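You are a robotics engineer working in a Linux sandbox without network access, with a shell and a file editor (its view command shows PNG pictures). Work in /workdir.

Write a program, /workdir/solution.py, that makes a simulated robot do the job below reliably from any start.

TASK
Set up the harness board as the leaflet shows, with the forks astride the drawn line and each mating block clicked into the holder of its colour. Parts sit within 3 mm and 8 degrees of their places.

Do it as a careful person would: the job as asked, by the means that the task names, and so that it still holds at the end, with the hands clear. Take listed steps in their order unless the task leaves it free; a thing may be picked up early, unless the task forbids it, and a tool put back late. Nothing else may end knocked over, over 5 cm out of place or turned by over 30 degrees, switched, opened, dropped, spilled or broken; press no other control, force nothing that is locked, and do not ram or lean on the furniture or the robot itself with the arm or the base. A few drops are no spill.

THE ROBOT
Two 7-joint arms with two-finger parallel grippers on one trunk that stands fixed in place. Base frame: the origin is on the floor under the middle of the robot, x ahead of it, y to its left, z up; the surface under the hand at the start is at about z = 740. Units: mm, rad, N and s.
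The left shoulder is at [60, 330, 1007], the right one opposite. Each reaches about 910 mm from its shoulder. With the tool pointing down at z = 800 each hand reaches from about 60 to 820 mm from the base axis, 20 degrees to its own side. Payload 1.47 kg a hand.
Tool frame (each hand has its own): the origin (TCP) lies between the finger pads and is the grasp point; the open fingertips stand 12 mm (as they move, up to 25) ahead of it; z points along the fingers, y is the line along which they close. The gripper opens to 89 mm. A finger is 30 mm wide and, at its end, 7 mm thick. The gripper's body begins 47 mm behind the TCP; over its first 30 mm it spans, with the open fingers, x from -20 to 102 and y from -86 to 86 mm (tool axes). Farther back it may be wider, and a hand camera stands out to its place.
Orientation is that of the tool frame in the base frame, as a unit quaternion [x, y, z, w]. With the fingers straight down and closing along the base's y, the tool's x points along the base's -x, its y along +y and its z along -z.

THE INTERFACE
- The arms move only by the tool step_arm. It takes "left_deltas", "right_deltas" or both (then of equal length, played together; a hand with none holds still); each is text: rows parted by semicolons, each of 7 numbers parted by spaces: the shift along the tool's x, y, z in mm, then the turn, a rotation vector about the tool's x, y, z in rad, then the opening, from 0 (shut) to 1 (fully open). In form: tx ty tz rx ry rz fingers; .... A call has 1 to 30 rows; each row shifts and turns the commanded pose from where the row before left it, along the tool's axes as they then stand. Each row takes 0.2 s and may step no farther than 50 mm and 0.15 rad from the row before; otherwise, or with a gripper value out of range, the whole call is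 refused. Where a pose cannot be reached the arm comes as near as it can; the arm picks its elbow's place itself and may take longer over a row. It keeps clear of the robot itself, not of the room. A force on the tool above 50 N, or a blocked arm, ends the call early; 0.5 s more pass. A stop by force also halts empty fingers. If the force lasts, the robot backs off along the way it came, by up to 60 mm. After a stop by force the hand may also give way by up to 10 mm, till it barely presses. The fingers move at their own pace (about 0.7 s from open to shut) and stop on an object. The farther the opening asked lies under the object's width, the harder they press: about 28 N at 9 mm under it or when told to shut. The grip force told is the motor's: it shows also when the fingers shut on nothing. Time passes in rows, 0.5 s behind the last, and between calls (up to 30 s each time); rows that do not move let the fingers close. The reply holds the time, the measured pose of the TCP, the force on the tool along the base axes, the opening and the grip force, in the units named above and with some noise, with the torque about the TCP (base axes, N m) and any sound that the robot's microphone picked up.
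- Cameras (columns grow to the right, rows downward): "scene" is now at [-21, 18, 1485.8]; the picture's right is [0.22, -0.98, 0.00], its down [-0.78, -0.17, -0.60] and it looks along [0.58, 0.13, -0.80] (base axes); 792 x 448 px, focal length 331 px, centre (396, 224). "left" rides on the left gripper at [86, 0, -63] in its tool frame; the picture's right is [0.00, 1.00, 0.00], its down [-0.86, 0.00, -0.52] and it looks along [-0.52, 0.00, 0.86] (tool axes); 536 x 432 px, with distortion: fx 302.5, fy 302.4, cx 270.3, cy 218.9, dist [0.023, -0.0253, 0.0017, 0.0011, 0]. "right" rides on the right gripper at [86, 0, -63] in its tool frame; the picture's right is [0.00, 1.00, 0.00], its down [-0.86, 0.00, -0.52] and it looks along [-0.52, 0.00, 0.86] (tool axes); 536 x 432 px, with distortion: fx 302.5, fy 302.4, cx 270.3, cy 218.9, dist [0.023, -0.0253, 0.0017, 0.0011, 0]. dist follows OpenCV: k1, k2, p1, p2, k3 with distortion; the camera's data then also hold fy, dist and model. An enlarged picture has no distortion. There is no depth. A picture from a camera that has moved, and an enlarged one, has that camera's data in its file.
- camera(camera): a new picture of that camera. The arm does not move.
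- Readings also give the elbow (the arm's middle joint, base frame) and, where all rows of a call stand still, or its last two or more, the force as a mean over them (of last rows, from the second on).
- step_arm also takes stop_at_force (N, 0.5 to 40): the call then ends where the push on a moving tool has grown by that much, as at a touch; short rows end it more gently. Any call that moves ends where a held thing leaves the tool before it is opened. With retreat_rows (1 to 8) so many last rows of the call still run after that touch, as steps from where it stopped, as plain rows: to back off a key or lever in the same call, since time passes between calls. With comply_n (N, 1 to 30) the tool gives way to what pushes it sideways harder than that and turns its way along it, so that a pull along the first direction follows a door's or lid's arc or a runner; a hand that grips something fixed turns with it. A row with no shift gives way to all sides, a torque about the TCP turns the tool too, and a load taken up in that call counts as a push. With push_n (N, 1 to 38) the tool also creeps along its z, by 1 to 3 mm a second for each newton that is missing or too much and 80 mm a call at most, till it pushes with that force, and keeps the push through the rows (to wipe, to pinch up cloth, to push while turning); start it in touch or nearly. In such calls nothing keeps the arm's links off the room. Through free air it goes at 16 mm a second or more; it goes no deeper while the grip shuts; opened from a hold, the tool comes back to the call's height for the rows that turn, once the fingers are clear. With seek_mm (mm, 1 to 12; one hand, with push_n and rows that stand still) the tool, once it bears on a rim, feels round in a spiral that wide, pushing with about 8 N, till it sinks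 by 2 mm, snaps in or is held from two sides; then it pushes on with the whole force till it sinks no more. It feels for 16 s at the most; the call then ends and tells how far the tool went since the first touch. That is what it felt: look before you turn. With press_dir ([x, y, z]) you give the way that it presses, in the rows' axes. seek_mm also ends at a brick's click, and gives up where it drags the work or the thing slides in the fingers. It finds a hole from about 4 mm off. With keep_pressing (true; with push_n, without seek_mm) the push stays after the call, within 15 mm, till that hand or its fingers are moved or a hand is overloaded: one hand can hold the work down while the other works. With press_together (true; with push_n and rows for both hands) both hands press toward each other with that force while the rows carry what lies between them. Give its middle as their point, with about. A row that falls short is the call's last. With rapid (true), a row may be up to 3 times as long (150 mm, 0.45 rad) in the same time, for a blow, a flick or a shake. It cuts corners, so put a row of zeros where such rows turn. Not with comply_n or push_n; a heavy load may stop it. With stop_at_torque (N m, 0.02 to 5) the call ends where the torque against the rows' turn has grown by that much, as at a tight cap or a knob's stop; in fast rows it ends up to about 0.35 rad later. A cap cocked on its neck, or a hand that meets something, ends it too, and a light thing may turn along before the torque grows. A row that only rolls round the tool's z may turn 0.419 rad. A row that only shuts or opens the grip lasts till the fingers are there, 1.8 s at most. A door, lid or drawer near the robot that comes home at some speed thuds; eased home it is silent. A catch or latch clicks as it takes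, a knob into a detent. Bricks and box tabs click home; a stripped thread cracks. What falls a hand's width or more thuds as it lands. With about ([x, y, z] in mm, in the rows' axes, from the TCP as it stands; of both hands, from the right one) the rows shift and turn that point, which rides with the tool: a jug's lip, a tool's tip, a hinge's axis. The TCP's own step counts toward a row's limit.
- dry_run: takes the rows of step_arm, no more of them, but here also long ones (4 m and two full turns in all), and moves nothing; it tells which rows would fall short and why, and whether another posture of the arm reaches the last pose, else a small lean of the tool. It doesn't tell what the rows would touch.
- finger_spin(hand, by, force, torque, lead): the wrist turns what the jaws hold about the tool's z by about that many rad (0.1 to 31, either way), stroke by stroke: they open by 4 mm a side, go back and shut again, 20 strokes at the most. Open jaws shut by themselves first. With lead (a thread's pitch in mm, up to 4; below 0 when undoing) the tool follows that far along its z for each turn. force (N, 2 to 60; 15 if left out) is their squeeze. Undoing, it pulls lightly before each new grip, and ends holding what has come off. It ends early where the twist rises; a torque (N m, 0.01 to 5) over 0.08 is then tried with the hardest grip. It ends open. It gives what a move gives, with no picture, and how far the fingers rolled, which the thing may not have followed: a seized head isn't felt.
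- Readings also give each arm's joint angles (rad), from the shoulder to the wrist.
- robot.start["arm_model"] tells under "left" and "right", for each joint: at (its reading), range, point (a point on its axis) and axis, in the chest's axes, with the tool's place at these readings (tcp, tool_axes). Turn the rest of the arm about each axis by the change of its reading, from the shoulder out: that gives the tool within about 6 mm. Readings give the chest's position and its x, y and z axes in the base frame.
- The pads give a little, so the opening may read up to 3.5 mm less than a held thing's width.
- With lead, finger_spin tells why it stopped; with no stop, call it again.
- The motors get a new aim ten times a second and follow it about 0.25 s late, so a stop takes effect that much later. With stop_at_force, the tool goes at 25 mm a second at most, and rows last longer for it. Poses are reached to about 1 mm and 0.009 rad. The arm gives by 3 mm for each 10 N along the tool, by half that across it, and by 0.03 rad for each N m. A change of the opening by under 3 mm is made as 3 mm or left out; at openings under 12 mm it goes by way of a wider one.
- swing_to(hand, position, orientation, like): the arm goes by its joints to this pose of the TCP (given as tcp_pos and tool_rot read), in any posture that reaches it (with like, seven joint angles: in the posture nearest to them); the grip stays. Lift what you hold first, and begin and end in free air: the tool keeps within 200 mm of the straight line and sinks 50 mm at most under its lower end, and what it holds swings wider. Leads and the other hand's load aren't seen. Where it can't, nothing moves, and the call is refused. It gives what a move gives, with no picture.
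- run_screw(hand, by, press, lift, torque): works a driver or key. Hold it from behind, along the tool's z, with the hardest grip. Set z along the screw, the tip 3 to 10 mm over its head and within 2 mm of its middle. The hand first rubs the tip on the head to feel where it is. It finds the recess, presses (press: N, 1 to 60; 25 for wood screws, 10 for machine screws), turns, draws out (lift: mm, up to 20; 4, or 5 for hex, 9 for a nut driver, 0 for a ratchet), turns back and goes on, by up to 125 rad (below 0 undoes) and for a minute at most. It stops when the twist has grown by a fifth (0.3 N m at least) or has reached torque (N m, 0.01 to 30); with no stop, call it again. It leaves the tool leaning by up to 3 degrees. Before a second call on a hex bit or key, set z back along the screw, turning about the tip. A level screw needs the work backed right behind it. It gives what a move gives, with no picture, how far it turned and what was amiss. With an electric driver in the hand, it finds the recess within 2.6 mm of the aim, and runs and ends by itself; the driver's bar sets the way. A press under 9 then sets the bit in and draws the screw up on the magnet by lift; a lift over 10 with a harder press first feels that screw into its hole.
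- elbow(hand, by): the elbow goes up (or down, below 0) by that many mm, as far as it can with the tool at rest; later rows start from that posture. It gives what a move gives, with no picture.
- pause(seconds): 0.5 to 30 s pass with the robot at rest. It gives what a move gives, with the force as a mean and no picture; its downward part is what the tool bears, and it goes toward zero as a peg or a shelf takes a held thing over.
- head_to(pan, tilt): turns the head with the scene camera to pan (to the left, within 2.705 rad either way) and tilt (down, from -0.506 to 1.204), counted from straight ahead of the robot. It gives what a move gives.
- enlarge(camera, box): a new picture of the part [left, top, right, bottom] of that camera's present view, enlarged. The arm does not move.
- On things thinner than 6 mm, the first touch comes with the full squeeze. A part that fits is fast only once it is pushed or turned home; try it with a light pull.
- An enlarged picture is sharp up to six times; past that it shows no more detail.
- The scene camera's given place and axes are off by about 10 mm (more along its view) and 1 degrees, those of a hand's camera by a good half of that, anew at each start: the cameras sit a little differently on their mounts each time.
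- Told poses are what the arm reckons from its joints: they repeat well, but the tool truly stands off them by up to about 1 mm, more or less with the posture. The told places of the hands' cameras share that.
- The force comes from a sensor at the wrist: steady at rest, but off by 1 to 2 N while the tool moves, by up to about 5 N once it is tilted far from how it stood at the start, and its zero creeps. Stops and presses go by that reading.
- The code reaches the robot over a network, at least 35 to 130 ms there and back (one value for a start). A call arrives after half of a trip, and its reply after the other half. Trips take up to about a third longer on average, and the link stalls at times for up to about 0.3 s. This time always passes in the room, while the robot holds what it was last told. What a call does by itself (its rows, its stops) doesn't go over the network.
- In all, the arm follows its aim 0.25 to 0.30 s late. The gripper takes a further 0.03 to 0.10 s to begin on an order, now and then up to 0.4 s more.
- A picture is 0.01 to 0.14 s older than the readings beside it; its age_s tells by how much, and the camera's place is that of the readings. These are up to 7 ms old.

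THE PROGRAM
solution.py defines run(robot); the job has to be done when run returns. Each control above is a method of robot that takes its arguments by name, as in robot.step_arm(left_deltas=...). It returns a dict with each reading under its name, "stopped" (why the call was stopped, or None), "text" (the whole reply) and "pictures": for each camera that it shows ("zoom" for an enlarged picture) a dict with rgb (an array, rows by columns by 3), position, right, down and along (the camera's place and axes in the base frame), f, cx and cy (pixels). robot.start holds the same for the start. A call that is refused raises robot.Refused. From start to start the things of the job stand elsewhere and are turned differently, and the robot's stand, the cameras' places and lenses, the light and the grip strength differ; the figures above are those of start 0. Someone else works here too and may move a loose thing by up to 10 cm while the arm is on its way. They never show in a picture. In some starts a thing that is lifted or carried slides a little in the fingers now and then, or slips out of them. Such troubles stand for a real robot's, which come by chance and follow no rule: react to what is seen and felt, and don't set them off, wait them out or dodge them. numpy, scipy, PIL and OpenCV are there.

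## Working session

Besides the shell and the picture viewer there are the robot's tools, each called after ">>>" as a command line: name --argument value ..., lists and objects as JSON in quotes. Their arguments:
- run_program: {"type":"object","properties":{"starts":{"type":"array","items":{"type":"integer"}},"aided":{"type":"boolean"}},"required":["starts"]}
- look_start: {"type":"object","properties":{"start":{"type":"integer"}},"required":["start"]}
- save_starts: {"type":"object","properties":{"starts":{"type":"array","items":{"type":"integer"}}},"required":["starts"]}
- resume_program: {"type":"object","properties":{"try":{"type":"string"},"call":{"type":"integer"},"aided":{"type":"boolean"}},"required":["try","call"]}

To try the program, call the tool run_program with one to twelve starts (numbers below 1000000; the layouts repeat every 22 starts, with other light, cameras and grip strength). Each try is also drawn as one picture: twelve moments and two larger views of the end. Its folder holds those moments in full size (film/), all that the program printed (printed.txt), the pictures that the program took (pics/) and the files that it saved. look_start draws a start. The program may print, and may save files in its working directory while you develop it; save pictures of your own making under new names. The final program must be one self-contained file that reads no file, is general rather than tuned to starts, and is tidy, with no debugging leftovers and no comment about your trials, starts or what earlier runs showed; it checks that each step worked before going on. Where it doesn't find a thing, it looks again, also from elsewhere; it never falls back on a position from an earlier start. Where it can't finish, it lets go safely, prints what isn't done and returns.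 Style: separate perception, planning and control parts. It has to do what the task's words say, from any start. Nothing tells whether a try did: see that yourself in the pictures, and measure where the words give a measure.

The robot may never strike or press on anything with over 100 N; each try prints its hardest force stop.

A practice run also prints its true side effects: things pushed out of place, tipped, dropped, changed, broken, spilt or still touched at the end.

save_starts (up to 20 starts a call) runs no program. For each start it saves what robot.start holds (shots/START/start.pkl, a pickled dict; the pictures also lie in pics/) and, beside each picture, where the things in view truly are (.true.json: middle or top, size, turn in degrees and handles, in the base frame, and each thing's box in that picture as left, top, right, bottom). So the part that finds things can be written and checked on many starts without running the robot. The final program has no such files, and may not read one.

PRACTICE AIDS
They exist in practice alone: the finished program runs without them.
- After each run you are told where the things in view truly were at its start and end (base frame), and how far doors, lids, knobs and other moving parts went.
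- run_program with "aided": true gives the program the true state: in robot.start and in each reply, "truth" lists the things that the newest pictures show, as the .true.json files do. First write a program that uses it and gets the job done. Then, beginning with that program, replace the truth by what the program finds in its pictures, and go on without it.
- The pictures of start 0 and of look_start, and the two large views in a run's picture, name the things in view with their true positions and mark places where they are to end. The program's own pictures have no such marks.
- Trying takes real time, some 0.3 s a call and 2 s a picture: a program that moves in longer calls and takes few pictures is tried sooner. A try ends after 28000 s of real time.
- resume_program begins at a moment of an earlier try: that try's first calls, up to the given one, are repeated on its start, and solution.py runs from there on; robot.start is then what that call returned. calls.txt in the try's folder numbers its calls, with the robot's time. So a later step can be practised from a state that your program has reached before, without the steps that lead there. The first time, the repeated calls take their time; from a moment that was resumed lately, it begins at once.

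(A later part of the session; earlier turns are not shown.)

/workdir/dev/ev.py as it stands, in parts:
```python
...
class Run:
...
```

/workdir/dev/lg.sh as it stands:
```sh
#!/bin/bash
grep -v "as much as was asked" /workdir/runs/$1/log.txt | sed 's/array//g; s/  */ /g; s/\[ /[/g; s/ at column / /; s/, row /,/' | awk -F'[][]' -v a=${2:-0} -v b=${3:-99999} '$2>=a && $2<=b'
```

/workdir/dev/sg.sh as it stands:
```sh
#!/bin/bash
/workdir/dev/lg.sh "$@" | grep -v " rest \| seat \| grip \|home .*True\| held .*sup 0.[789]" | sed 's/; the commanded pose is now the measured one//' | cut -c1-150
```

>>> run_program --starts '[100,101,102,103,104,105,106,107,108,109,110]'

```text
start 100: the program ran to its end; ended at 983 s after 548 calls; force stops 0; side effects: none; picture: runs/030_start100/film.png
truly, at the start (base frame, mm): harness board middle [637.0, 40.0, 750.0], turned -90.0 degrees; wire fork middle [787.0, 380.0, 771.0], turned -166.0 degrees; wire fork middle [787.0, 336.0, 771.0], turned -33.0 degrees; wire fork middle [554.0, 376.0, 771.0], turned -118.0 degrees; wire fork middle [487.0, 121.0, 771.0], turned 146.0 degrees; wire fork middle [775.0, 171.0, 771.0], turned -174.0 degrees; corner post middle [774.0, 260.0, 770.0], turned 166.0 degrees; corner post middle [416.0, 307.0, 770.0], turned 159.0 degrees; corner post middle [613.0, 366.0, 770.0], turned 68.0 degrees; corner post middle [748.0, 217.0, 770.0], turned -75.0 degrees; green holder middle [557.0, -330.0, 755.0], turned 94.0 degrees; red holder middle [665.0, -188.0, 761.0], turned -83.0 degrees; blue holder middle [388.0, -127.0, 755.0], turned -178.0 degrees; green mating block middle [716.0, -343.0, 749.0], turned 108.0 degrees; red mating block middle [483.0, -189.0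, 749.0], turned -112.0 degrees; blue mating block middle [662.0, -297.0, 749.0], turned 149.0 degrees
truly, at the end (base frame, mm): harness board middle [637.0, 40.0, 750.0], turned -90.0 degrees; wire fork middle [637.0, 120.0, 777.0], turned 180.0 degrees; wire fork middle [637.0, 40.0, 777.0], turned -180.0 degrees; wire fork middle [677.0, 80.0, 777.0], turned 90.0 degrees; wire fork middle [677.0, -40.0, 777.0], turned -179.0 degrees; wire fork middle [597.0, 0.0, 777.0], turned -90.0 degrees; corner post middle [637.0, 0.0, 776.0], turned 179.0 degrees; corner post middle [717.0, 80.0, 776.0], turned -89.0 degrees; corner post middle [717.0, 160.0, 776.0], turned -90.0 degrees; corner post middle [637.0, 80.0, 776.0], turned -91.0 degrees; green holder middle [557.0, -20.0, 761.0], turned -90.0 degrees; red holder middle [617.0, 160.0, 761.0], turned -180.0 degrees; blue holder middle [697.0, -80.0, 761.0], turned 0.0 degrees; green mating block middle [557.0, -20.0, 780.0], turned 90.0 degrees; red mating block middle [617.0, 160.0, 780.0], turned 0.0 degrees; blue mating block middle [697.0, -80.0, 780.0], turned -179.0 degrees
Setback: a fork has slipped.
The board is set up.
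calls 549 real 1604 in robot 973

start 101: the program ran to its end; ended at 1059 s after 586 calls; force stops 0; side effects: none; picture: runs/030_start101/film.png
truly, at the start (base frame, mm): harness board middle [481.0, -29.0, 750.0], turned -174.0 degrees; wire fork middle [704.0, 45.0, 771.0], turned -16.0 degrees; wire fork middle [365.0, 163.0, 771.0], turned -21.0 degrees; wire fork middle [726.0, 228.0, 747.0], turned 90.0 degrees; wire fork middle [495.0, 135.0, 771.0], turned -87.0 degrees; wire fork middle [669.0, -79.0, 771.0], turned 84.0 degrees; corner post middle [581.0, 315.0, 770.0], turned -52.0 degrees; corner post middle [737.0, -2.0, 770.0], turned 179.0 degrees; corner post middle [634.0, 331.0, 770.0], turned 131.0 degrees; corner post middle [750.0, 321.0, 770.0], turned 136.0 degrees; green holder middle [745.0, -299.0, 755.0], turned 160.0 degrees; red holder middle [674.0, -316.0, 755.0], turned -114.0 degrees; blue holder middle [411.0, -258.0, 755.0], turned 83.0 degrees; green mating block middle [718.0, -75.0, 749.0], turned -160.0 degrees; red mating block middle [682.0, -160.0, 749.0], turned 93.0 degrees; blue mating block middle [549.0, -399.0, 749.0], turned 72.0 degrees
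truly, at the end (base frame, mm): harness board middle [481.0, -29.0, 750.0], turned -174.0 degrees; wire fork middle [437.0, 7.0, 777.0], turned 6.0 degrees; wire fork middle [525.0, -64.0, 777.0], turned -175.0 degrees; wire fork middle [405.0, -77.0, 777.0], turned 96.0 degrees; wire fork middle [561.0, -21.0, 777.0], turned 96.0 degrees; wire fork middle [481.0, -29.0, 777.0], turned -85.0 degrees; corner post middle [529.0, -104.0, 776.0], turned 7.0 degrees; corner post middle [441.0, -33.0, 776.0], turned 3.0 degrees; corner post middle [521.0, -25.0, 776.0], turned 94.0 degrees; corner post middle [608.0, -96.0, 776.0], turned -176.0 degrees; green holder middle [413.0, 44.0, 761.0], turned 6.0 degrees; red holder middle [598.0, 3.0, 761.0], turned -84.0 degrees; blue holder middle [368.0, -101.0, 761.0], turned 96.0 degrees; green mating block middle [413.0, 44.0, 780.0], turned 6.0 degrees; red mating block middle [598.0, 3.0, 780.0], turned 96.0 degrees; blue mating block middle [368.0, -101.0, 780.0], turned 96.0 degrees
Setback: no block can be taken.
The board is set up.
calls 587 real 1638 in robot 1024

start 102: the program ran to its end; ended at 877 s after 472 calls; force stops 0; side effects: none; picture: runs/030_start102/film.png
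truly, at the start (base frame, mm): harness board middle [583.0, 44.0, 750.0], turned -90.0 degrees; wire fork middle [673.0, 374.0, 771.0], turned -20.0 degrees; wire fork middle [757.0, 336.0, 771.0], turned 138.0 degrees; wire fork middle [365.0, 210.0, 771.0], turned 16.0 degrees; wire fork middle [418.0, 40.0, 771.0], turned -35.0 degrees; wire fork middle [719.0, 131.0, 771.0], turned 3.0 degrees; corner post middle [402.0, 285.0, 770.0], turned 110.0 degrees; corner post middle [423.0, 131.0, 770.0], turned -158.0 degrees; corner post middle [533.0, 388.0, 770.0], turned -173.0 degrees; corner post middle [363.0, 127.0, 770.0], turned 74.0 degrees; green holder middle [474.0, -336.0, 755.0], turned -144.0 degrees; red holder middle [409.0, -55.0, 755.0], turned 175.0 degrees; blue holder middle [411.0, -171.0, 755.0], turned -44.0 degrees; green mating block middle [477.0, -275.0, 749.0], turned 11.0 degrees; red mating block middle [570.0, -307.0, 749.0], turned -159.0 degrees; blue mating block middle [674.0, -293.0, 749.0], turned -100.0 degrees
truly, at the end (base frame, mm): harness board middle [584.0, 44.0, 750.0], turned -90.0 degrees; wire fork middle [624.0, 84.0, 777.0], turned -90.0 degrees; wire fork middle [543.0, 5.0, 777.0], turned -90.0 degrees; wire fork middle [584.0, 44.0, 777.0], turned 179.0 degrees; wire fork middle [623.0, -36.0, 777.0], turned 0.0 degrees; wire fork middle [584.0, 124.0, 777.0], turned 0.0 degrees; corner post middle [584.0, 84.0, 776.0], turned -91.0 degrees; corner post middle [665.0, 164.0, 776.0], turned -2.0 degrees; corner post middle [664.0, 84.0, 776.0], turned 179.0 degrees; corner post middle [583.0, 4.0, 776.0], turned -179.0 degrees; green holder middle [503.0, -15.0, 761.0], turned 90.0 degrees; red holder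 middle [565.0, 164.0, 761.0], turned -1.0 degrees; blue holder middle [643.0, -76.0, 761.0], turned 0.0 degrees; green mating block middle [503.0, -15.0, 780.0], turned 89.0 degrees; red mating block middle [565.0, 164.0, 780.0], turned 0.0 degrees; blue mating block middle [643.0, -76.0, 780.0], turned -179.0 degrees
The board is set up.
calls 473 real 1453 in robot 860

start 103: the program ran to its end; ended at 976 s after 559 calls; force stops 0; side effects: none; picture: runs/030_start103/film.png
truly, at the start (base frame, mm): harness board middle [603.0, 51.0, 750.0], turned -91.0 degrees; wire fork middle [374.0, 70.0, 771.0], turned -120.0 degrees; wire fork middle [732.0, 243.0, 771.0], turned 20.0 degrees; wire fork middle [455.0, 52.0, 771.0], turned -132.0 degrees; wire fork middle [394.0, 316.0, 771.0], turned 63.0 degrees; wire fork middle [639.0, 383.0, 771.0], turned 111.0 degrees; corner post middle [795.0, 318.0, 770.0], turned 64.0 degrees; corner post middle [753.0, 354.0, 770.0], turned 22.0 degrees; corner post middle [361.0, 123.0, 770.0], turned 18.0 degrees; corner post middle [742.0, 121.0, 770.0], turned 65.0 degrees; green holder middle [384.0, -235.0, 755.0], turned -167.0 degrees; red holder middle [525.0, -312.0, 755.0], turned 72.0 degrees; blue holder middle [358.0, -57.0, 755.0], turned -161.0 degrees; green mating block middle [611.0, -386.0, 749.0], turned -80.0 degrees; red mating block middle [745.0, 17.0, 749.0], turned 126.0 degrees; blue mating block middle [335.0, -325.0, 749.0], turned -72.0 degrees
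truly, at the end (base frame, mm): harness board middle [603.0, 51.0, 750.0], turned -91.0 degrees; wire fork middle [642.0, -29.0, 777.0], turned -1.0 degrees; wire fork middle [562.0, 11.0, 777.0], turned -91.0 degrees; wire fork middle [644.0, 90.0, 777.0], turned -91.0 degrees; wire fork middle [604.0, 131.0, 777.0], turned -1.0 degrees; wire fork middle [603.0, 51.0, 777.0], turned -1.0 degrees; corner post middle [603.0, 91.0, 776.0], turned -93.0 degrees; corner post middle [603.0, 11.0, 776.0], turned 89.0 degrees; corner post middle [685.0, 170.0, 776.0], turned 1.0 degrees; corner post middle [684.0, 90.0, 776.0], turned 0.0 degrees; green holder middle [522.0, -8.0, 761.0], turned -91.0 degrees; red holder middle [585.0, 171.0, 761.0], turned 0.0 degrees; blue holder middle [662.0, -70.0, 761.0], turned 0.0 degrees; green mating block middle [522.0, -8.0, 780.0], turned -91.0 degrees; red mating block middle [585.0, 171.0, 780.0], turned 0.0 degrees; blue mating block middle [662.0, -70.0, 780.0], turned -180.0 degrees
Setback: the right arm has no free way.
The board is set up.
calls 560 real 1536 in robot 944

start 104: the program ran to its end; ended at 986 s after 562 calls; force stops 0; side effects: none; picture: runs/030_start104/film.png
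truly, at the start (base frame, mm): harness board middle [597.0, 74.0, 750.0], turned -94.0 degrees; wire fork middle [447.0, 466.0, 771.0], turned -91.0 degrees; wire fork middle [344.0, 229.0, 771.0], turned -51.0 degrees; wire fork middle [783.0, 392.0, 771.0], turned -34.0 degrees; wire fork middle [722.0, 328.0, 771.0], turned 106.0 degrees; wire fork middle [587.0, 449.0, 771.0], turned 119.0 degrees; corner post middle [385.0, 395.0, 770.0], turned 84.0 degrees; corner post middle [459.0, 409.0, 770.0], turned 166.0 degrees; corner post middle [545.0, 398.0, 770.0], turned -119.0 degrees; corner post middle [392.0, 224.0, 770.0], turned 131.0 degrees; green holder middle [793.0, -186.0, 755.0], turned 171.0 degrees; red holder middle [525.0, -262.0, 755.0], turned -155.0 degrees; blue holder middle [387.0, -190.0, 755.0], turned -2.0 degrees; green mating block middle [711.0, -259.0, 749.0], turned -149.0 degrees; red mating block middle [343.0, 26.0, 749.0], turned -83.0 degrees; blue mating block middle [604.0, -234.0, 749.0], turned 165.0 degrees
truly, at the end (base frame, mm): harness board middle [597.0, 74.0, 750.0], turned -94.0 degrees; wire fork middle [640.0, 111.0, 777.0], turned -95.0 degrees; wire fork middle [631.0, -9.0, 777.0], turned -4.0 degrees; wire fork middle [603.0, 154.0, 777.0], turned -4.0 degrees; wire fork middle [554.0, 38.0, 777.0], turned -94.0 degrees; wire fork middle [597.0, 74.0, 777.0], turned 176.0 degrees; corner post middle [601.0, 114.0, 776.0], turned 86.0 degrees; corner post middle [686.0, 187.0, 776.0], turned -3.0 degrees; corner post middle [680.0, 108.0, 776.0], turned 85.0 degrees; corner post middle [594.0, 34.0, 776.0], turned -94.0 degrees; green holder middle [513.0, 21.0, 761.0], turned 86.0 degrees; red holder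 middle [587.0, 195.0, 761.0], turned 176.0 degrees; blue holder middle [648.0, -50.0, 761.0], turned 176.0 degrees; green mating block middle [513.0, 21.0, 780.0], turned -94.0 degrees; red mating block middle [587.0, 195.0, 780.0], turned 176.0 degrees; blue mating block middle [648.0, -50.0, 780.0], turned -4.0 degrees
Setback: the left arm was stopped on its way.
The board is set up.
calls 563 real 1585 in robot 1003

start 105: the program ran to its end; ended at 1922 s after 1100 calls; force stops 0; side effects: none; picture: runs/030_start105/film.png
truly, at the start (base frame, mm): harness board middle [687.0, 90.0, 750.0], turned -90.0 degrees; wire fork middle [465.0, 332.0, 771.0], turned -69.0 degrees; wire fork middle [865.0, 432.0, 771.0], turned 157.0 degrees; wire fork middle [471.0, 226.0, 771.0], turned 129.0 degrees; wire fork middle [541.0, 397.0, 771.0], turned -114.0 degrees; corner post middle [714.0, 403.0, 750.0], turned 3.0 degrees; corner post middle [552.0, 216.0, 770.0], turned 39.0 degrees; corner post middle [845.0, 343.0, 770.0], turned 7.0 degrees; corner post middle [830.0, 112.0, 770.0], turned -91.0 degrees; green holder middle [501.0, 141.0, 755.0], turned 174.0 degrees; red holder middle [720.0, -233.0, 755.0], turned 12.0 degrees; blue holder middle [516.0, 28.0, 755.0], turned 145.0 degrees; green mating block middle [526.0, -87.0, 749.0], turned -131.0 degrees; red mating block middle [552.0, -282.0, 749.0], turned 36.0 degrees; blue mating block middle [459.0, -126.0, 749.0], turned -31.0 degrees; fork rack middle [687.0, 326.0, 750.0], turned -90.0 degrees
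truly, at the end (base frame, mm): harness board middle [687.0, 90.0, 750.0], turned -90.0 degrees; wire fork middle [727.0, 130.0, 777.0], turned -89.0 degrees; wire fork middle [687.0, 170.0, 777.0], turned 180.0 degrees; wire fork middle [687.0, 90.0, 777.0], turned 180.0 degrees; wire fork middle [647.0, 50.0, 777.0], turned -90.0 degrees; wire fork middle [727.0, 10.0, 777.0], turned 0.0 degrees; corner post middle [687.0, 130.0, 776.0], turned -180.0 degrees; corner post middle [767.0, 130.0, 776.0], turned 179.0 degrees; corner post middle [767.0, 210.0, 776.0], turned 2.0 degrees; corner post middle [687.0, 50.0, 776.0], turned -87.0 degrees; green holder middle [607.0, 30.0, 761.0], turned 90.0 degrees; red holder middle [667.0, 210.0, 761.0], turned 0.0 degrees; blue holder middle [747.0, -30.0, 761.0], turned -180.0 degrees; green mating block middle [607.0, 30.0, 780.0], turned 90.0 degrees; red mating block middle [667.0, 210.0, 780.0], turned 0.0 degrees; blue mating block middle [747.0, -30.0, 780.0], turned 0.0 degrees
Setback: a fork has slipped.
Setback: a fork has slipped.
Setback: no block can be taken.
Setback: the board is not as it was left.
survey: only 14
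Setback: a holder is not where it was.
survey: only 14
Setback: a holder has slipped.
Setback: no block can be taken.
survey: only 14
Setback: no block can be taken.
survey: only 14
Not done: blue block at column 6, row 0.5.
calls 1101 real 2493 in robot 1720

start 106: the program ran to its end; ended at 1113 s after 615 calls; force stops 0; side effects: none; picture: runs/030_start106/film.png
truly, at the start (base frame, mm): harness board middle [644.0, 43.0, 750.0], turned -83.0 degrees; wire fork middle [703.0, 377.0, 747.0], turned 174.0 degrees; wire fork middle [448.0, 170.0, 771.0], turned 102.0 degrees; wire fork middle [795.0, 283.0, 771.0], turned -48.0 degrees; wire fork middle [523.0, 363.0, 771.0], turned 31.0 degrees; wire fork middle [482.0, 77.0, 771.0], turned 125.0 degrees; corner post middle [749.0, 350.0, 750.0], turned 42.0 degrees; corner post middle [797.0, 30.0, 770.0], turned -16.0 degrees; corner post middle [442.0, 91.0, 770.0], turned -92.0 degrees; corner post middle [405.0, 146.0, 770.0], turned 31.0 degrees; green holder middle [438.0, -199.0, 755.0], turned 161.0 degrees; red holder middle [824.0, -277.0, 755.0], turned -172.0 degrees; blue holder middle [681.0, -358.0, 755.0], turned -159.0 degrees; green mating block middle [471.0, -265.0, 749.0], turned 18.0 degrees; red mating block middle [588.0, -284.0, 749.0], turned -14.0 degrees; blue mating block middle [477.0, -142.0, 749.0], turned -87.0 degrees
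truly, at the end (base frame, mm): harness board middle [645.0, 43.0, 750.0], turned -83.0 degrees; wire fork middle [635.0, 122.0, 777.0], turned 7.0 degrees; wire fork middle [645.0, 43.0, 777.0], turned -173.0 degrees; wire fork middle [610.0, -2.0, 777.0], turned 96.0 degrees; wire fork middle [680.0, 87.0, 777.0], turned 97.0 degrees; wire fork middle [694.0, -32.0, 777.0], turned -173.0 degrees; corner post middle [640.0, 82.0, 776.0], turned 9.0 degrees; corner post middle [710.0, 171.0, 776.0], turned 5.0 degrees; corner post middle [649.0, 3.0, 776.0], turned 96.0 degrees; corner post middle [720.0, 92.0, 776.0], turned -173.0 degrees; green holder middle [573.0, -26.0, 761.0], turned -83.0 degrees; red holder middle [611.0, 159.0, 761.0], turned -173.0 degrees; blue holder middle [719.0, -70.0, 761.0], turned -173.0 degrees; green mating block middle [573.0, -26.0, 780.0], turned 97.0 degrees; red mating block middle [611.0, 159.0, 780.0], turned 7.0 degrees; blue mating block middle [719.0, -70.0, 780.0], turned -172.0 degrees
Setback: the fingers missed a post.
The board is set up.
calls 616 real 1724 in robot 1078

start 107: the program ran to its end; ended at 938 s after 517 calls; force stops 0; side effects: none; picture: runs/030_start107/film.png
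truly, at the start (base frame, mm): harness board middle [636.0, -66.0, 750.0], turned -92.0 degrees; wire fork middle [324.0, 228.0, 771.0], turned 75.0 degrees; wire fork middle [430.0, 242.0, 771.0], turned -12.0 degrees; wire fork middle [597.0, 291.0, 771.0], turned -176.0 degrees; wire fork middle [423.0, 151.0, 771.0], turned 76.0 degrees; wire fork middle [523.0, 284.0, 771.0], turned -142.0 degrees; corner post middle [666.0, 292.0, 770.0], turned 46.0 degrees; corner post middle [437.0, 98.0, 770.0], turned -120.0 degrees; corner post middle [714.0, 114.0, 770.0], turned 127.0 degrees; corner post middle [767.0, 233.0, 770.0], turned -8.0 degrees; green holder middle [385.0, -158.0, 755.0], turned -31.0 degrees; red holder middle [444.0, -32.0, 755.0], turned -86.0 degrees; blue holder middle [393.0, -428.0, 755.0], turned 60.0 degrees; green mating block middle [332.0, -261.0, 749.0], turned -158.0 degrees; red mating block middle [621.0, -392.0, 749.0], turned -49.0 degrees; blue mating block middle [564.0, -379.0, 749.0], turned 79.0 degrees
truly, at the end (base frame, mm): harness board middle [636.0, -66.0, 750.0], turned -92.0 degrees; wire fork middle [677.0, -27.0, 777.0], turned 88.0 degrees; wire fork middle [673.0, -147.0, 777.0], turned -2.0 degrees; wire fork middle [595.0, -104.0, 777.0], turned -92.0 degrees; wire fork middle [639.0, 14.0, 777.0], turned 178.0 degrees; wire fork middle [636.0, -66.0, 777.0], turned -3.0 degrees; corner post middle [637.0, -26.0, 776.0], turned -90.0 degrees; corner post middle [717.0, -29.0, 776.0], turned -2.0 degrees; corner post middle [721.0, 51.0, 776.0], turned 88.0 degrees; corner post middle [634.0, -106.0, 776.0], turned -3.0 degrees; green holder middle [554.0, -123.0, 761.0], turned 88.0 degrees;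 red holder middle [621.0, 55.0, 761.0], turned 178.0 degrees; blue holder middle [691.0, -188.0, 761.0], turned -2.0 degrees; green mating block middle [554.0, -123.0, 780.0], turned 88.0 degrees; red mating block middle [621.0, 55.0, 780.0], turned -3.0 degrees; blue mating block middle [691.0, -188.0, 780.0], turned 178.0 degrees
The board is set up.
calls 518 real 1491 in robot 931

start 108: the program ran to its end; ended at 1061 s after 615 calls; force stops 0; side effects: none; picture: runs/030_start108/film.png
truly, at the start (base frame, mm): harness board middle [589.0, 29.0, 750.0], turned -94.0 degrees; wire fork middle [348.0, 200.0, 771.0], turned -151.0 degrees; wire fork middle [364.0, 276.0, 771.0], turned 172.0 degrees; wire fork middle [630.0, 399.0, 771.0], turned -23.0 degrees; wire fork middle [406.0, 331.0, 771.0], turned -132.0 degrees; wire fork middle [763.0, 303.0, 771.0], turned -123.0 degrees; corner post middle [761.0, 356.0, 770.0], turned 79.0 degrees; corner post middle [395.0, 46.0, 770.0], turned -162.0 degrees; corner post middle [421.0, 102.0, 770.0], turned 165.0 degrees; corner post middle [730.0, 261.0, 770.0], turned 97.0 degrees; green holder middle [397.0, -13.0, 755.0], turned 18.0 degrees; red holder middle [366.0, -95.0, 755.0], turned -109.0 degrees; blue holder middle [695.0, -280.0, 755.0], turned -38.0 degrees; green mating block middle [607.0, -285.0, 749.0], turned -96.0 degrees; red mating block middle [593.0, -352.0, 749.0], turned -156.0 degrees; blue mating block middle [388.0, -164.0, 749.0], turned 143.0 degrees
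truly, at the end (base frame, mm): harness board middle [589.0, 29.0, 750.0], turned -94.0 degrees; wire fork middle [623.0, -53.0, 777.0], turned 176.0 degrees; wire fork middle [589.0, 28.0, 777.0], turned 177.0 degrees; wire fork middle [631.0, 66.0, 777.0], turned 86.0 degrees; wire fork middle [546.0, -8.0, 777.0], turned -93.0 degrees; wire fork middle [594.0, 109.0, 777.0], turned 176.0 degrees; corner post middle [591.0, 69.0, 776.0], turned -91.0 degrees; corner post middle [676.0, 143.0, 776.0], turned 84.0 degrees; corner post middle [671.0, 64.0, 776.0], turned 174.0 degrees; corner post middle [587.0, -11.0, 776.0], turned 87.0 degrees; green holder middle [505.0, -26.0, 761.0], turned 87.0 degrees; red holder middle [577.0, 150.0, 761.0], turned 176.0 degrees; blue holder middle [642.0, -95.0, 761.0], turned -3.0 degrees; green mating block middle [505.0, -26.0, 780.0], turned 87.0 degrees; red mating block middle [577.0, 150.0, 780.0], turned -4.0 degrees; blue mating block middle [642.0, -95.0, 780.0], turned 177.0 degrees
Setback: the right hand met something.
Setback: the fingers missed a block.
The board is set up.
calls 616 real 1602 in robot 1026

start 109: the program ran to its end; ended at 884 s after 473 calls; force stops 0; side effects: none; picture: runs/030_start109/film.png
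truly, at the start (base frame, mm): harness board middle [587.0, 90.0, 750.0], turned -90.0 degrees; wire fork middle [346.0, 132.0, 771.0], turned 48.0 degrees; wire fork middle [416.0, 291.0, 771.0], turned 96.0 degrees; wire fork middle [454.0, 65.0, 771.0], turned -99.0 degrees; wire fork middle [419.0, 214.0, 771.0], turned 139.0 degrees; wire fork middle [427.0, 136.0, 771.0], turned 21.0 degrees; corner post middle [430.0, 408.0, 770.0], turned -44.0 degrees; corner post middle [776.0, 327.0, 770.0], turned -177.0 degrees; corner post middle [752.0, 183.0, 770.0], turned -3.0 degrees; corner post middle [579.0, 427.0, 770.0], turned -170.0 degrees; green holder middle [371.0, -36.0, 755.0], turned -179.0 degrees; red holder middle [670.0, -279.0, 755.0], turned 87.0 degrees; blue holder middle [755.0, -281.0, 755.0], turned -141.0 degrees; green mating block middle [587.0, -238.0, 749.0], turned 120.0 degrees; red mating block middle [729.0, 77.0, 749.0], turned 124.0 degrees; blue mating block middle [389.0, -121.0, 749.0], turned 30.0 degrees
truly, at the end (base frame, mm): harness board middle [587.0, 90.0, 750.0], turned -90.0 degrees; wire fork middle [587.0, 90.0, 777.0], turned -180.0 degrees; wire fork middle [587.0, 170.0, 777.0], turned 180.0 degrees; wire fork middle [627.0, 130.0, 777.0], turned -90.0 degrees; wire fork middle [547.0, 50.0, 777.0], turned 90.0 degrees; wire fork middle [627.0, 10.0, 777.0], turned 0.0 degrees; corner post middle [667.0, 210.0, 776.0], turned 92.0 degrees; corner post middle [587.0, 50.0, 776.0], turned 90.0 degrees; corner post middle [587.0, 130.0, 776.0], turned -89.0 degrees; corner post middle [667.0, 130.0, 776.0], turned 89.0 degrees; green holder middle [507.0, 30.0, 761.0], turned -90.0 degrees; red holder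 middle [567.0, 210.0, 761.0], turned 0.0 degrees; blue holder middle [647.0, -30.0, 761.0], turned 0.0 degrees; green mating block middle [507.0, 30.0, 780.0], turned 90.0 degrees; red mating block middle [567.0, 210.0, 780.0], turned 0.0 degrees; blue mating block middle [647.0, -30.0, 780.0], turned 180.0 degrees
The board is set up.
calls 474 real 1455 in robot 858

start 110: the program ran to its end; ended at 1128 s after 639 calls; force stops 0; side effects: none; picture: runs/030_start110/film.png
truly, at the start (base frame, mm): harness board middle [524.0, 71.0, 750.0], turned 169.0 degrees; wire fork middle [714.0, 413.0, 771.0], turned 70.0 degrees; wire fork middle [461.0, 428.0, 771.0], turned 162.0 degrees; wire fork middle [636.0, 433.0, 771.0], turned 2.0 degrees; wire fork middle [331.0, 281.0, 771.0], turned 0.0 degrees; wire fork middle [771.0, 410.0, 771.0], turned 12.0 degrees; corner post middle [441.0, 282.0, 770.0], turned -81.0 degrees; corner post middle [890.0, 388.0, 770.0], turned 47.0 degrees; corner post middle [746.0, 234.0, 770.0], turned -166.0 degrees; corner post middle [508.0, 266.0, 770.0], turned -112.0 degrees; green holder middle [458.0, -100.0, 755.0], turned 141.0 degrees; red holder middle [847.0, -182.0, 755.0], turned -164.0 degrees; blue holder middle [782.0, -173.0, 755.0], turned 98.0 degrees; green mating block middle [626.0, -302.0, 749.0], turned -32.0 degrees; red mating block middle [557.0, -250.0, 749.0], turned 56.0 degrees; blue mating block middle [738.0, -289.0, 749.0], turned -126.0 degrees
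truly, at the end (base frame, mm): harness board middle [524.0, 71.0, 750.0], turned 169.0 degrees; wire fork middle [524.0, 71.0, 777.0], turned 79.0 degrees; wire fork middle [437.0, 46.0, 777.0], turned -101.0 degrees; wire fork middle [556.0, 24.0, 777.0], turned -11.0 degrees; wire fork middle [602.0, 55.0, 777.0], turned 79.0 degrees; wire fork middle [492.0, 118.0, 777.0], turned -11.0 degrees; corner post middle [548.0, -16.0, 776.0], turned 78.0 degrees; corner post middle [485.0, 78.0, 776.0], turned 171.0 degrees; corner post middle [563.0, 63.0, 776.0], turned 78.0 degrees; corner post middle [626.0, -30.0, 776.0], turned 83.0 degrees; green holder middle [480.0, 160.0, 761.0], turned -11.0 degrees; red holder middle [645.0, 68.0, 761.0], turned 79.0 degrees; blue holder middle [395.0, 35.0, 761.0], turned 79.0 degrees; green mating block middle [480.0, 160.0, 780.0], turned 169.0 degrees; red mating block middle [645.0, 68.0, 780.0], turned -101.0 degrees; blue mating block middle [395.0, 35.0, 780.0], turned 79.0 degrees
Setback: the left arm was stopped on its way.
Setback: the left hand met something.
The board is set up.
calls 640 real 1707 in robot 1082
```

```bash
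cd /workdir; ls runs/030_start105; dev/sg.sh 030_start105 | awk 'NR>0' | cut -c1-140 | grep -v "PUSH.*short [01]\.. False" 
```

```text
calls.txt
ev.pkl
film
film.png
log.txt
pics
printed.txt
rec.pkl
solution.py
[60] SURVEY [686.8 90. 760. 0. 0. -90. ] 15 parts, 15 loose
[60] PLAN post [552. 215.5 770.8] post 2,0 left w 20 tilt -13>-13 final cost 1.8
[82] PLAN post [844.3 342.6 770.8] post 0,0 left w 20 tilt -26>-26 final cost 2.6
[101] PUSH post w 20 tilt -25 short -0.2 False
[104] PLAN post [830.4 111.8 770.8] post 4,2 left w 20 tilt -26>-26 final cost 2.8
[125] PLAN fork [745.4 442.9 770.9] None left w 12 tilt 39>-37 [390. 150. 744.1] cost 1.1
[136] held fork None sup 1.00 
[136] SETBACK a fork has slipped
[141] feel 3 left 9.6
[203] SURVEY [686.8 90. 760. -0. -0. -90. ] 15 parts, 12 loose
[203] PLAN post [713.2 402.4 749.9] post 2,2 left w 20 tilt 51>-39 final cost 6.7
[222] feel 3 left 4.6
[224] PLAN post [405. 435. 749.9] post 2,2 left w 20 tilt 64>-26 final cost 3.5
[247] PLAN fork [540.8 397.1 770.9] fork 5,1 left w 26 tilt -26>-26 final cost 2.4
[268] PLAN fork [464.8 331.5 770.9] fork 2,1 left w 26 tilt -0>0 final cost 1.2
[291] PLAN fork [471.5 225.6 771. ] fork 3,2 left w 26 tilt 0>-0 final cost 1.0
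[314] PLAN fork [390.4 118.7 751.6] fork 4,3 left w 12 tilt 63>-13 final cost 7.0
[337] feel 12 left 21.8
[337] PUSH fork w 12 tilt -7 short 16.6 False
[344] PLAN fork [865.3 432.1 770.9] fork 1,2 left w 12 tilt 39>39 final cost 8.3
[356] held fork None sup 1.00 
[356] SETBACK a fork has slipped
[360] feel 3 left 14.7
[422] SURVEY [686.8 89.9 760. 0. 0. -90. ] 15 parts, 7 loose
[422] PLAN fork [404.9 239. 751.6] fork 1,2 left w 12 tilt 63>-13 final cost 6.9
[445] PLAN holder [515.7 27.7 755.1] blue holder 6,0.5 right w 56 tilt -26>-26 final cost 3.6
[460] held holder (([514.6, 29.5, 845.5]), ([0.4, 0. , -0.9, 0. , -0.1, -0.4])) sup 1.00 
[471] PLAN holder [500.3 140.7 755.1] green holder 4.5,4 left w 56 tilt -0>0 final cost 0.9
[496] PLAN holder [720.4 -232.6 755.1] red holder 0,2.5 right w 26 tilt -0>0 [420. 120. 740.] cost 4.3
[518] feel 3 left 5.7
[520] PLAN holder [420. 120. 755.] red holder 0,2.5 left w 56 tilt -0>-0 final cost 0.8
[546] PLAN block [525.9 -87.7 748.9] green block 4.5,4 right w 28 tilt 64>-26 final cost 5.0
[565] held block (([607.5, 30.1, 847. ]), ([-0.1, 0.2, 0.1, 0.4, 0.1, -0. ])) sup 1.00 
[570] feel 30 left 20.1
[570] PUSH block w 28 tilt -26 short 2.2 True
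[572] PLAN block [552.2 -282.3 748.9] red block 0,2.5 right w 28 tilt -0>-0 [420. 134.9 748.9] cost 8.2
[587] held block (([419.8, 120.4, 841.1]), ([-0. , 0.3, -0.2, 0.6, -0. , 0.1])) sup 1.00 
[590] feel 3 left 5.1
[592] PLAN block [420. 120. 748.9] red block 0,2.5 left w 28 tilt 64>-26 final cost 4.5
[616] feel 30 left 20.1
[616] PUSH block w 28 tilt -27 short 2.3 True
[618] PLAN none
[618] SETBACK no block can be taken
[679] SURVEY [686.8 90.1 760. 0. 0. -90. ] 15 parts, 1 loose
[679] PLAN block [459.3 -126.1 748.9] blue block 6,0.5 left w 28 tilt -26>64 [420. 120. 740.] cost 6.9
[696] held block (([420.2, 120.3, 847.6]), ([0.1, 0.1, 0.2, 0.1, 0.3, -0.1])) sup 1.00 
[699] feel 3 left 4.7
[701] PLAN block [420. 120. 755.] blue block 6,0.5 right w 18 tilt -13>-13 final cost 1.8
[725] reply None ['heard: snap']
[725] feel 30 left 18.9
[725] PUSH block w 18 tilt -13 short 1.0 True
[744] SETBACK the board is not as it was left
[781] reply None ['heard: thud']
[802] SURVEY [687. 89.9 760. 0. 0. -89.9] 14 parts, 1 loose
[802] PLAN holder [591.3 -260.2 753. ] blue holder 6,0.5 right w 56 tilt -26>64 final cost 7.6
[807] SETBACK a holder is not where it was
[865] SURVEY [686.9 90. 760. 0. 0. -90. ] 14 parts, 1 loose
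[865] PLAN holder [591.6 -260.5 752.9] blue holder 6,0.5 right w 56 tilt 0>0 [412.5 -107.1 752.9] cost 8.4
[877] held holder None sup 0.66 
[877] SETBACK a holder has slipped
[880] feel 3 left 11.4
[945] SURVEY [687. 89.9 760. 0. 0. -90. ] 15 parts, 2 loose
[945] PLAN holder [420.6 0.6 753. ] blue holder 6,0.5 right w 56 tilt -26>64 final cost 8.4
[970] PLAN none
[970] SETBACK no block can be taken
[1030] SURVEY [687.1 89.9 760. 0. 0. -89.9] 14 parts, 0 loose
[1030] PLAN none
[1030] SETBACK no block can be taken
[1086] SURVEY [687. 90. 760. 0. 0. -90.] 14 parts, 0 loose
[1086] PLAN none
```

View /workdir/runs/030_start105/film.png

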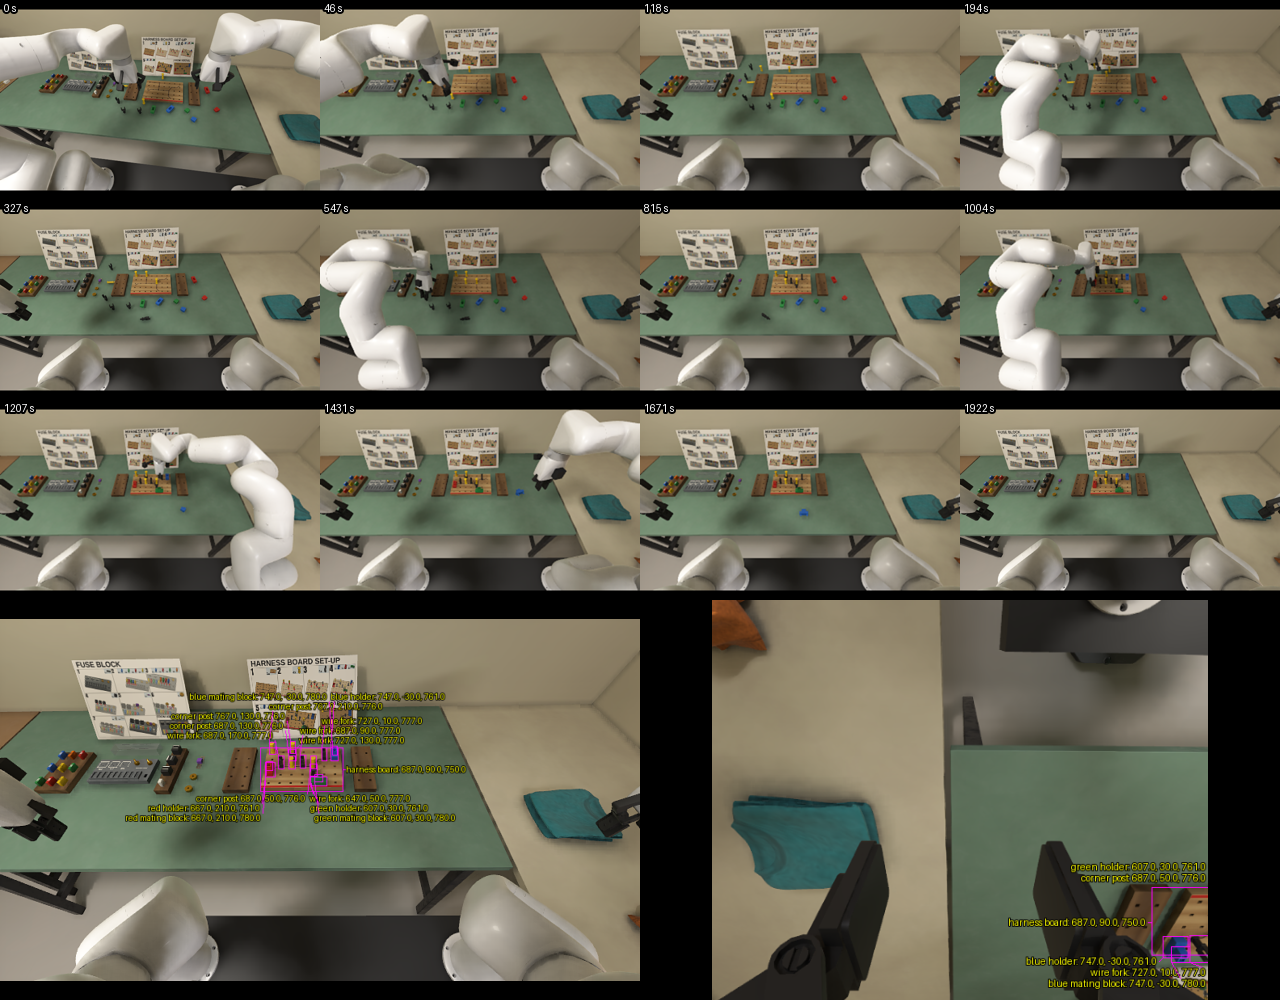

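```bash
cd /workdir && dev/lg.sh 030_start105 700 970 | cut -c1-150; sed -n '722,748p;779,783p' runs/030_start105/calls.txt | cut -c1-130
```

```text
[701] PLAN block [420. 120. 755.] blue block 6,0.5 right w 18 tilt -13>-13 final cost 1.8
[709] rest block (([419.1, 121.2, 754.9]), ([0.8, -1.3, -0. , -0.1, 0.4, -0.5])) sup 0.99 
[714] grip 18.1
[716] held block (([419.8, 120.8, 847.2]), ([-0.2, 0.1, 0.2, -0.3, -0.2, 0. ])) sup 0.95 
[720] held block (([746.7, -29.9, 847. ]), ([0.1, -0. , -0.3, -0.2, 0.2, -0.1])) sup 0.99 
[722] held block (([747.8, -29.4, 799.4]), ([0.2, 0. , -0. , 0.1, -0.4, -0.1])) sup 0.99 
[722] seat blue block 6,0.5 [0.4 0.3 1. -0. -0.1 0.3]
[725] reply None ['heard: snap']
[725] feel 30 left 18.9
[725] PUSH block w 18 tilt -13 short 1.0 True
[744] SETBACK the board is not as it was left
[781] reply None ['heard: thud']
[802] SURVEY [687. 89.9 760. 0. 0. -89.9] 14 parts, 1 loose
[802] PLAN holder [591.3 -260.2 753. ] blue holder 6,0.5 right w 56 tilt -26>64 final cost 7.6
[807] rest holder None sup 0.66 
[807] SETBACK a holder is not where it was
[865] SURVEY [686.9 90. 760. 0. 0. -90. ] 14 parts, 1 loose
[865] PLAN holder [591.6 -260.5 752.9] blue holder 6,0.5 right w 56 tilt 0>0 [412.5 -107.1 752.9] cost 8.4
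[870] rest holder (([592. , -260.6, 753.4]), ([-0.3, 0.4, 0.3, -0.2, -0.2, -0.1])) sup 0.83 
[875] grip 55.9
[877] held holder None sup 0.66 
[877] SETBACK a holder has slipped
[880] feel 3 left 11.4
[945] SURVEY [687. 89.9 760. 0. 0. -90. ] 15 parts, 2 loose
[945] PLAN holder [420.6 0.6 753. ] blue holder 6,0.5 right w 56 tilt -26>64 final cost 8.4
[951] rest holder (([420.3, 0.2, 753.7]), ([-0.3, 0.7, -0.4, -0.2, -0.1, 0.1])) sup 0.97 
[956] grip 55.9
[958] held holder (([420.4, -0.3, 843.8]), ([-0.2, -0.8, -0.7, 0.5, -0. , 0.2])) sup 0.82 
[963] held holder (([747.1, -30.4, 847.5]), ([0.1, 0.1, 0.4, -0.2, 0.1, -0.1])) sup 0.76 
[965] held holder (([746.8, -30.2, 784.1]), ([-0.1, -0.1, -0.1, -0. , 0.2, 0.1])) sup 0.76 
[965] seat blue holder 6,0.5 [0.7 -0.7 0.8 0. -0. 0.3]
[967] PUSH holder w 56 tilt 65 short 0.2 False
[970] home holder (([747.8, -30.8, 761.3]), ([-0.2, 0.2, -0.5, 0.2, 0.2, -0.2])) sup 0.76 True
[970] PLAN none
[970] SETBACK no block can be taken
722 1309.6 s enlarge
723 1311.0 s step_arm
724 1315.9 s step_arm
725 1320.7 s step_arm
726 1322.5 s step_arm
727 1324.0 s step_arm
728 1326.9 s swing_to
729 1329.6 s swing_to
730 1332.2 s swing_to
731 1334.9 s swing_to
732 1337.4 s swing_to
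733 1339.8 s swing_to
734 1339.8 s camera
735 1341.9 s swing_to
736 1342.0 s camera
737 1345.5 s swing_to
738 1348.8 s swing_to
739 1348.9 s camera
740 1350.4 s swing_to
741 1350.5 s camera
742 1352.7 s swing_to
743 1354.8 s swing_to
744 1356.1 s swing_to
745 1358.0 s head_to
746 1358.0 s camera
747 1358.5 s enlarge
748 1358.7 s enlarge
779 1404.6 s camera
780 1407.0 s swing_to
781 1408.6 s swing_to
782 1408.6 s camera
783 1411.8 s swing_to
```

```bash
cd /workdir/dev && export OMP_NUM_THREADS=1 OPENBLAS_NUM_THREADS=1 && python - <<'E'
from ev import *
R=Run('030_start105')
for i in list(range(722,733))+list(range(774,783)):
    n,kw,r=R.L[i]
    if isinstance(r,dict) and 'right_tcp_pos' in r:
        print(i,n,kw.get('hand',''),np.array(r['right_tcp_pos']),np.array(r['right_wrist_force']),np.array(r['right_wrist_torque']),r['right_width'],r['right_grip_force'],str(r['stopped'])[:40])
    else: print(i,n,kw)
E
python ev.py 4 0.6 030_start105 722 776p 779p 782p 807 877 951 965
```

```text
722 enlarge {'camera': 'right', 'box': [87, 105, 449, 397]}
723 step_arm  [744.3 -29.8 824.8] [-0.8 -0.7  0.7] [ 0.17 -0.12  0.01] 18.1 28.5 None
724 step_arm  [745.  -29.6 808.7] [-1.  -1.   5.4] [ 0.12 -0.1   0.  ] 18.1 27.8 None
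725 step_arm  [745.7 -29.5 807.4] [-15.4  -6.9  25.5] [-0.16  0.11 -0.07] 18.1 28.0 None
726 step_arm  [745.5 -29.6 807.4] [-0.9 -0.3  0.5] [ 0.1  -0.16 -0.01] 24.8 0.0 None
727 step_arm  [744.7 -29.8 837.3] [-0.9 -0.6 -0.5] [ 0.15 -0.17  0.  ] 25.1 1.7 None
728 swing_to right [ 688.1 -331.1 1008.5] [-0.5 -0.3  0.2] [ 0.1  -0.09  0.  ] 25.1 1.7 None
729 swing_to right [ 464.6 -514.3 1094.9] [-0.3  0.  -0.1] [ 0.05 -0.06  0.  ] 25.1 1.5 None
730 swing_to right [ 230.1 -520.3 1079.9] [-0.4 -0.5  0.4] [ 0.11 -0.09  0.  ] 25.1 1.8 None
731 swing_to left [ 230.3 -520.4 1080. ] [-0.4 -0.3  0.3] [ 0.08 -0.09 -0.02] 25.1 1.4 None
732 swing_to left [ 230.2 -520.5 1080. ] [-0.5 -0.2  0.3] [ 0.05 -0.11 -0.02] 25.1 1.2 None
774 swing_to left [ 230.2 -520.  1079.7] [-0.4 -0.7  0.5] [ 0.12 -0.08 -0.02] 25.1 1.5 None
775 swing_to left [ 230.3 -519.9 1079.7] [-0.5 -0.6  0.3] [ 0.12 -0.1  -0.01] 25.1 0.8 None
776 swing_to right [ 418.9 -453.1 1043.6] [-0.3 -0.3  0.2] [ 0.07 -0.09 -0.01] 25.1 1.5 None
777 camera {'camera': 'right'}
778 swing_to right [ 557.7 -438.3 1053.5] [-0.3 -0.9  0.2] [ 0.2  -0.06  0.01] 25.1 1.1 None
779 camera {'camera': 'right'}
780 swing_to right [ 607.1 -311.3  998.5] [-0.2 -0.6  0.1] [ 0.12 -0.05 -0.01] 25.1 1.5 None
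781 swing_to right [ 637.2 -178.  1013. ] [-0.5 -0.9  0.1] [ 0.19 -0.11  0.01] 24.3 0.0 None
782 camera {'camera': 'right'}Traceback (most recent call last):
  File "/workdir/dev/ev.py", line 40, in <module>
    else: ims.append(show(R,int(a.rstrip('p')),a.endswith('p')))
                     ~~~~^^^^^^^^^^^^^^^^^^^^^^^^^^^^^^^^^^^^^^
  File "/workdir/dev/ev.py", line 25, in show
    if not ev: im=bgr(R.wide(i))
                      ~~~~~~^^^
  File "/workdir/dev/ev.py", line 18, in wide
    name=s.L[i][1]['camera'];vw=[e[1] for e in s.E if e[0]!='bench' and e[1][1]==name]
         ~~~~~~~~~^^^^^^^^^^
KeyError: 'camera'
```

View /workdir/dev/a.png

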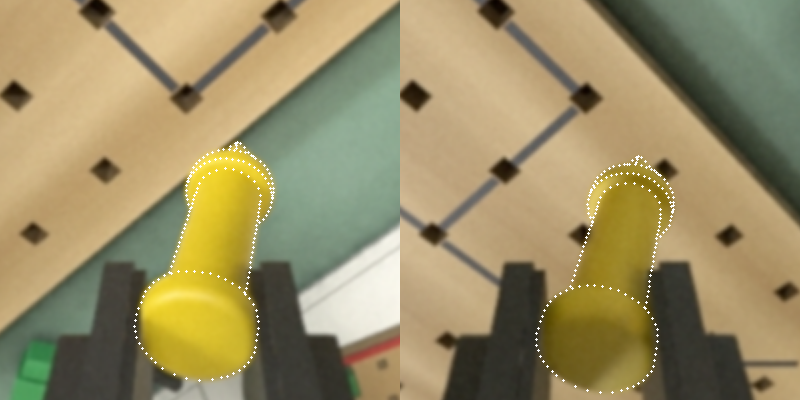

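```bash
cd /workdir/dev && export OMP_NUM_THREADS=1 OPENBLAS_NUM_THREADS=1 && python ev.py 3 0.75 030_start105 722 777p 782p 807 877 965
```

```text
(no output)
```

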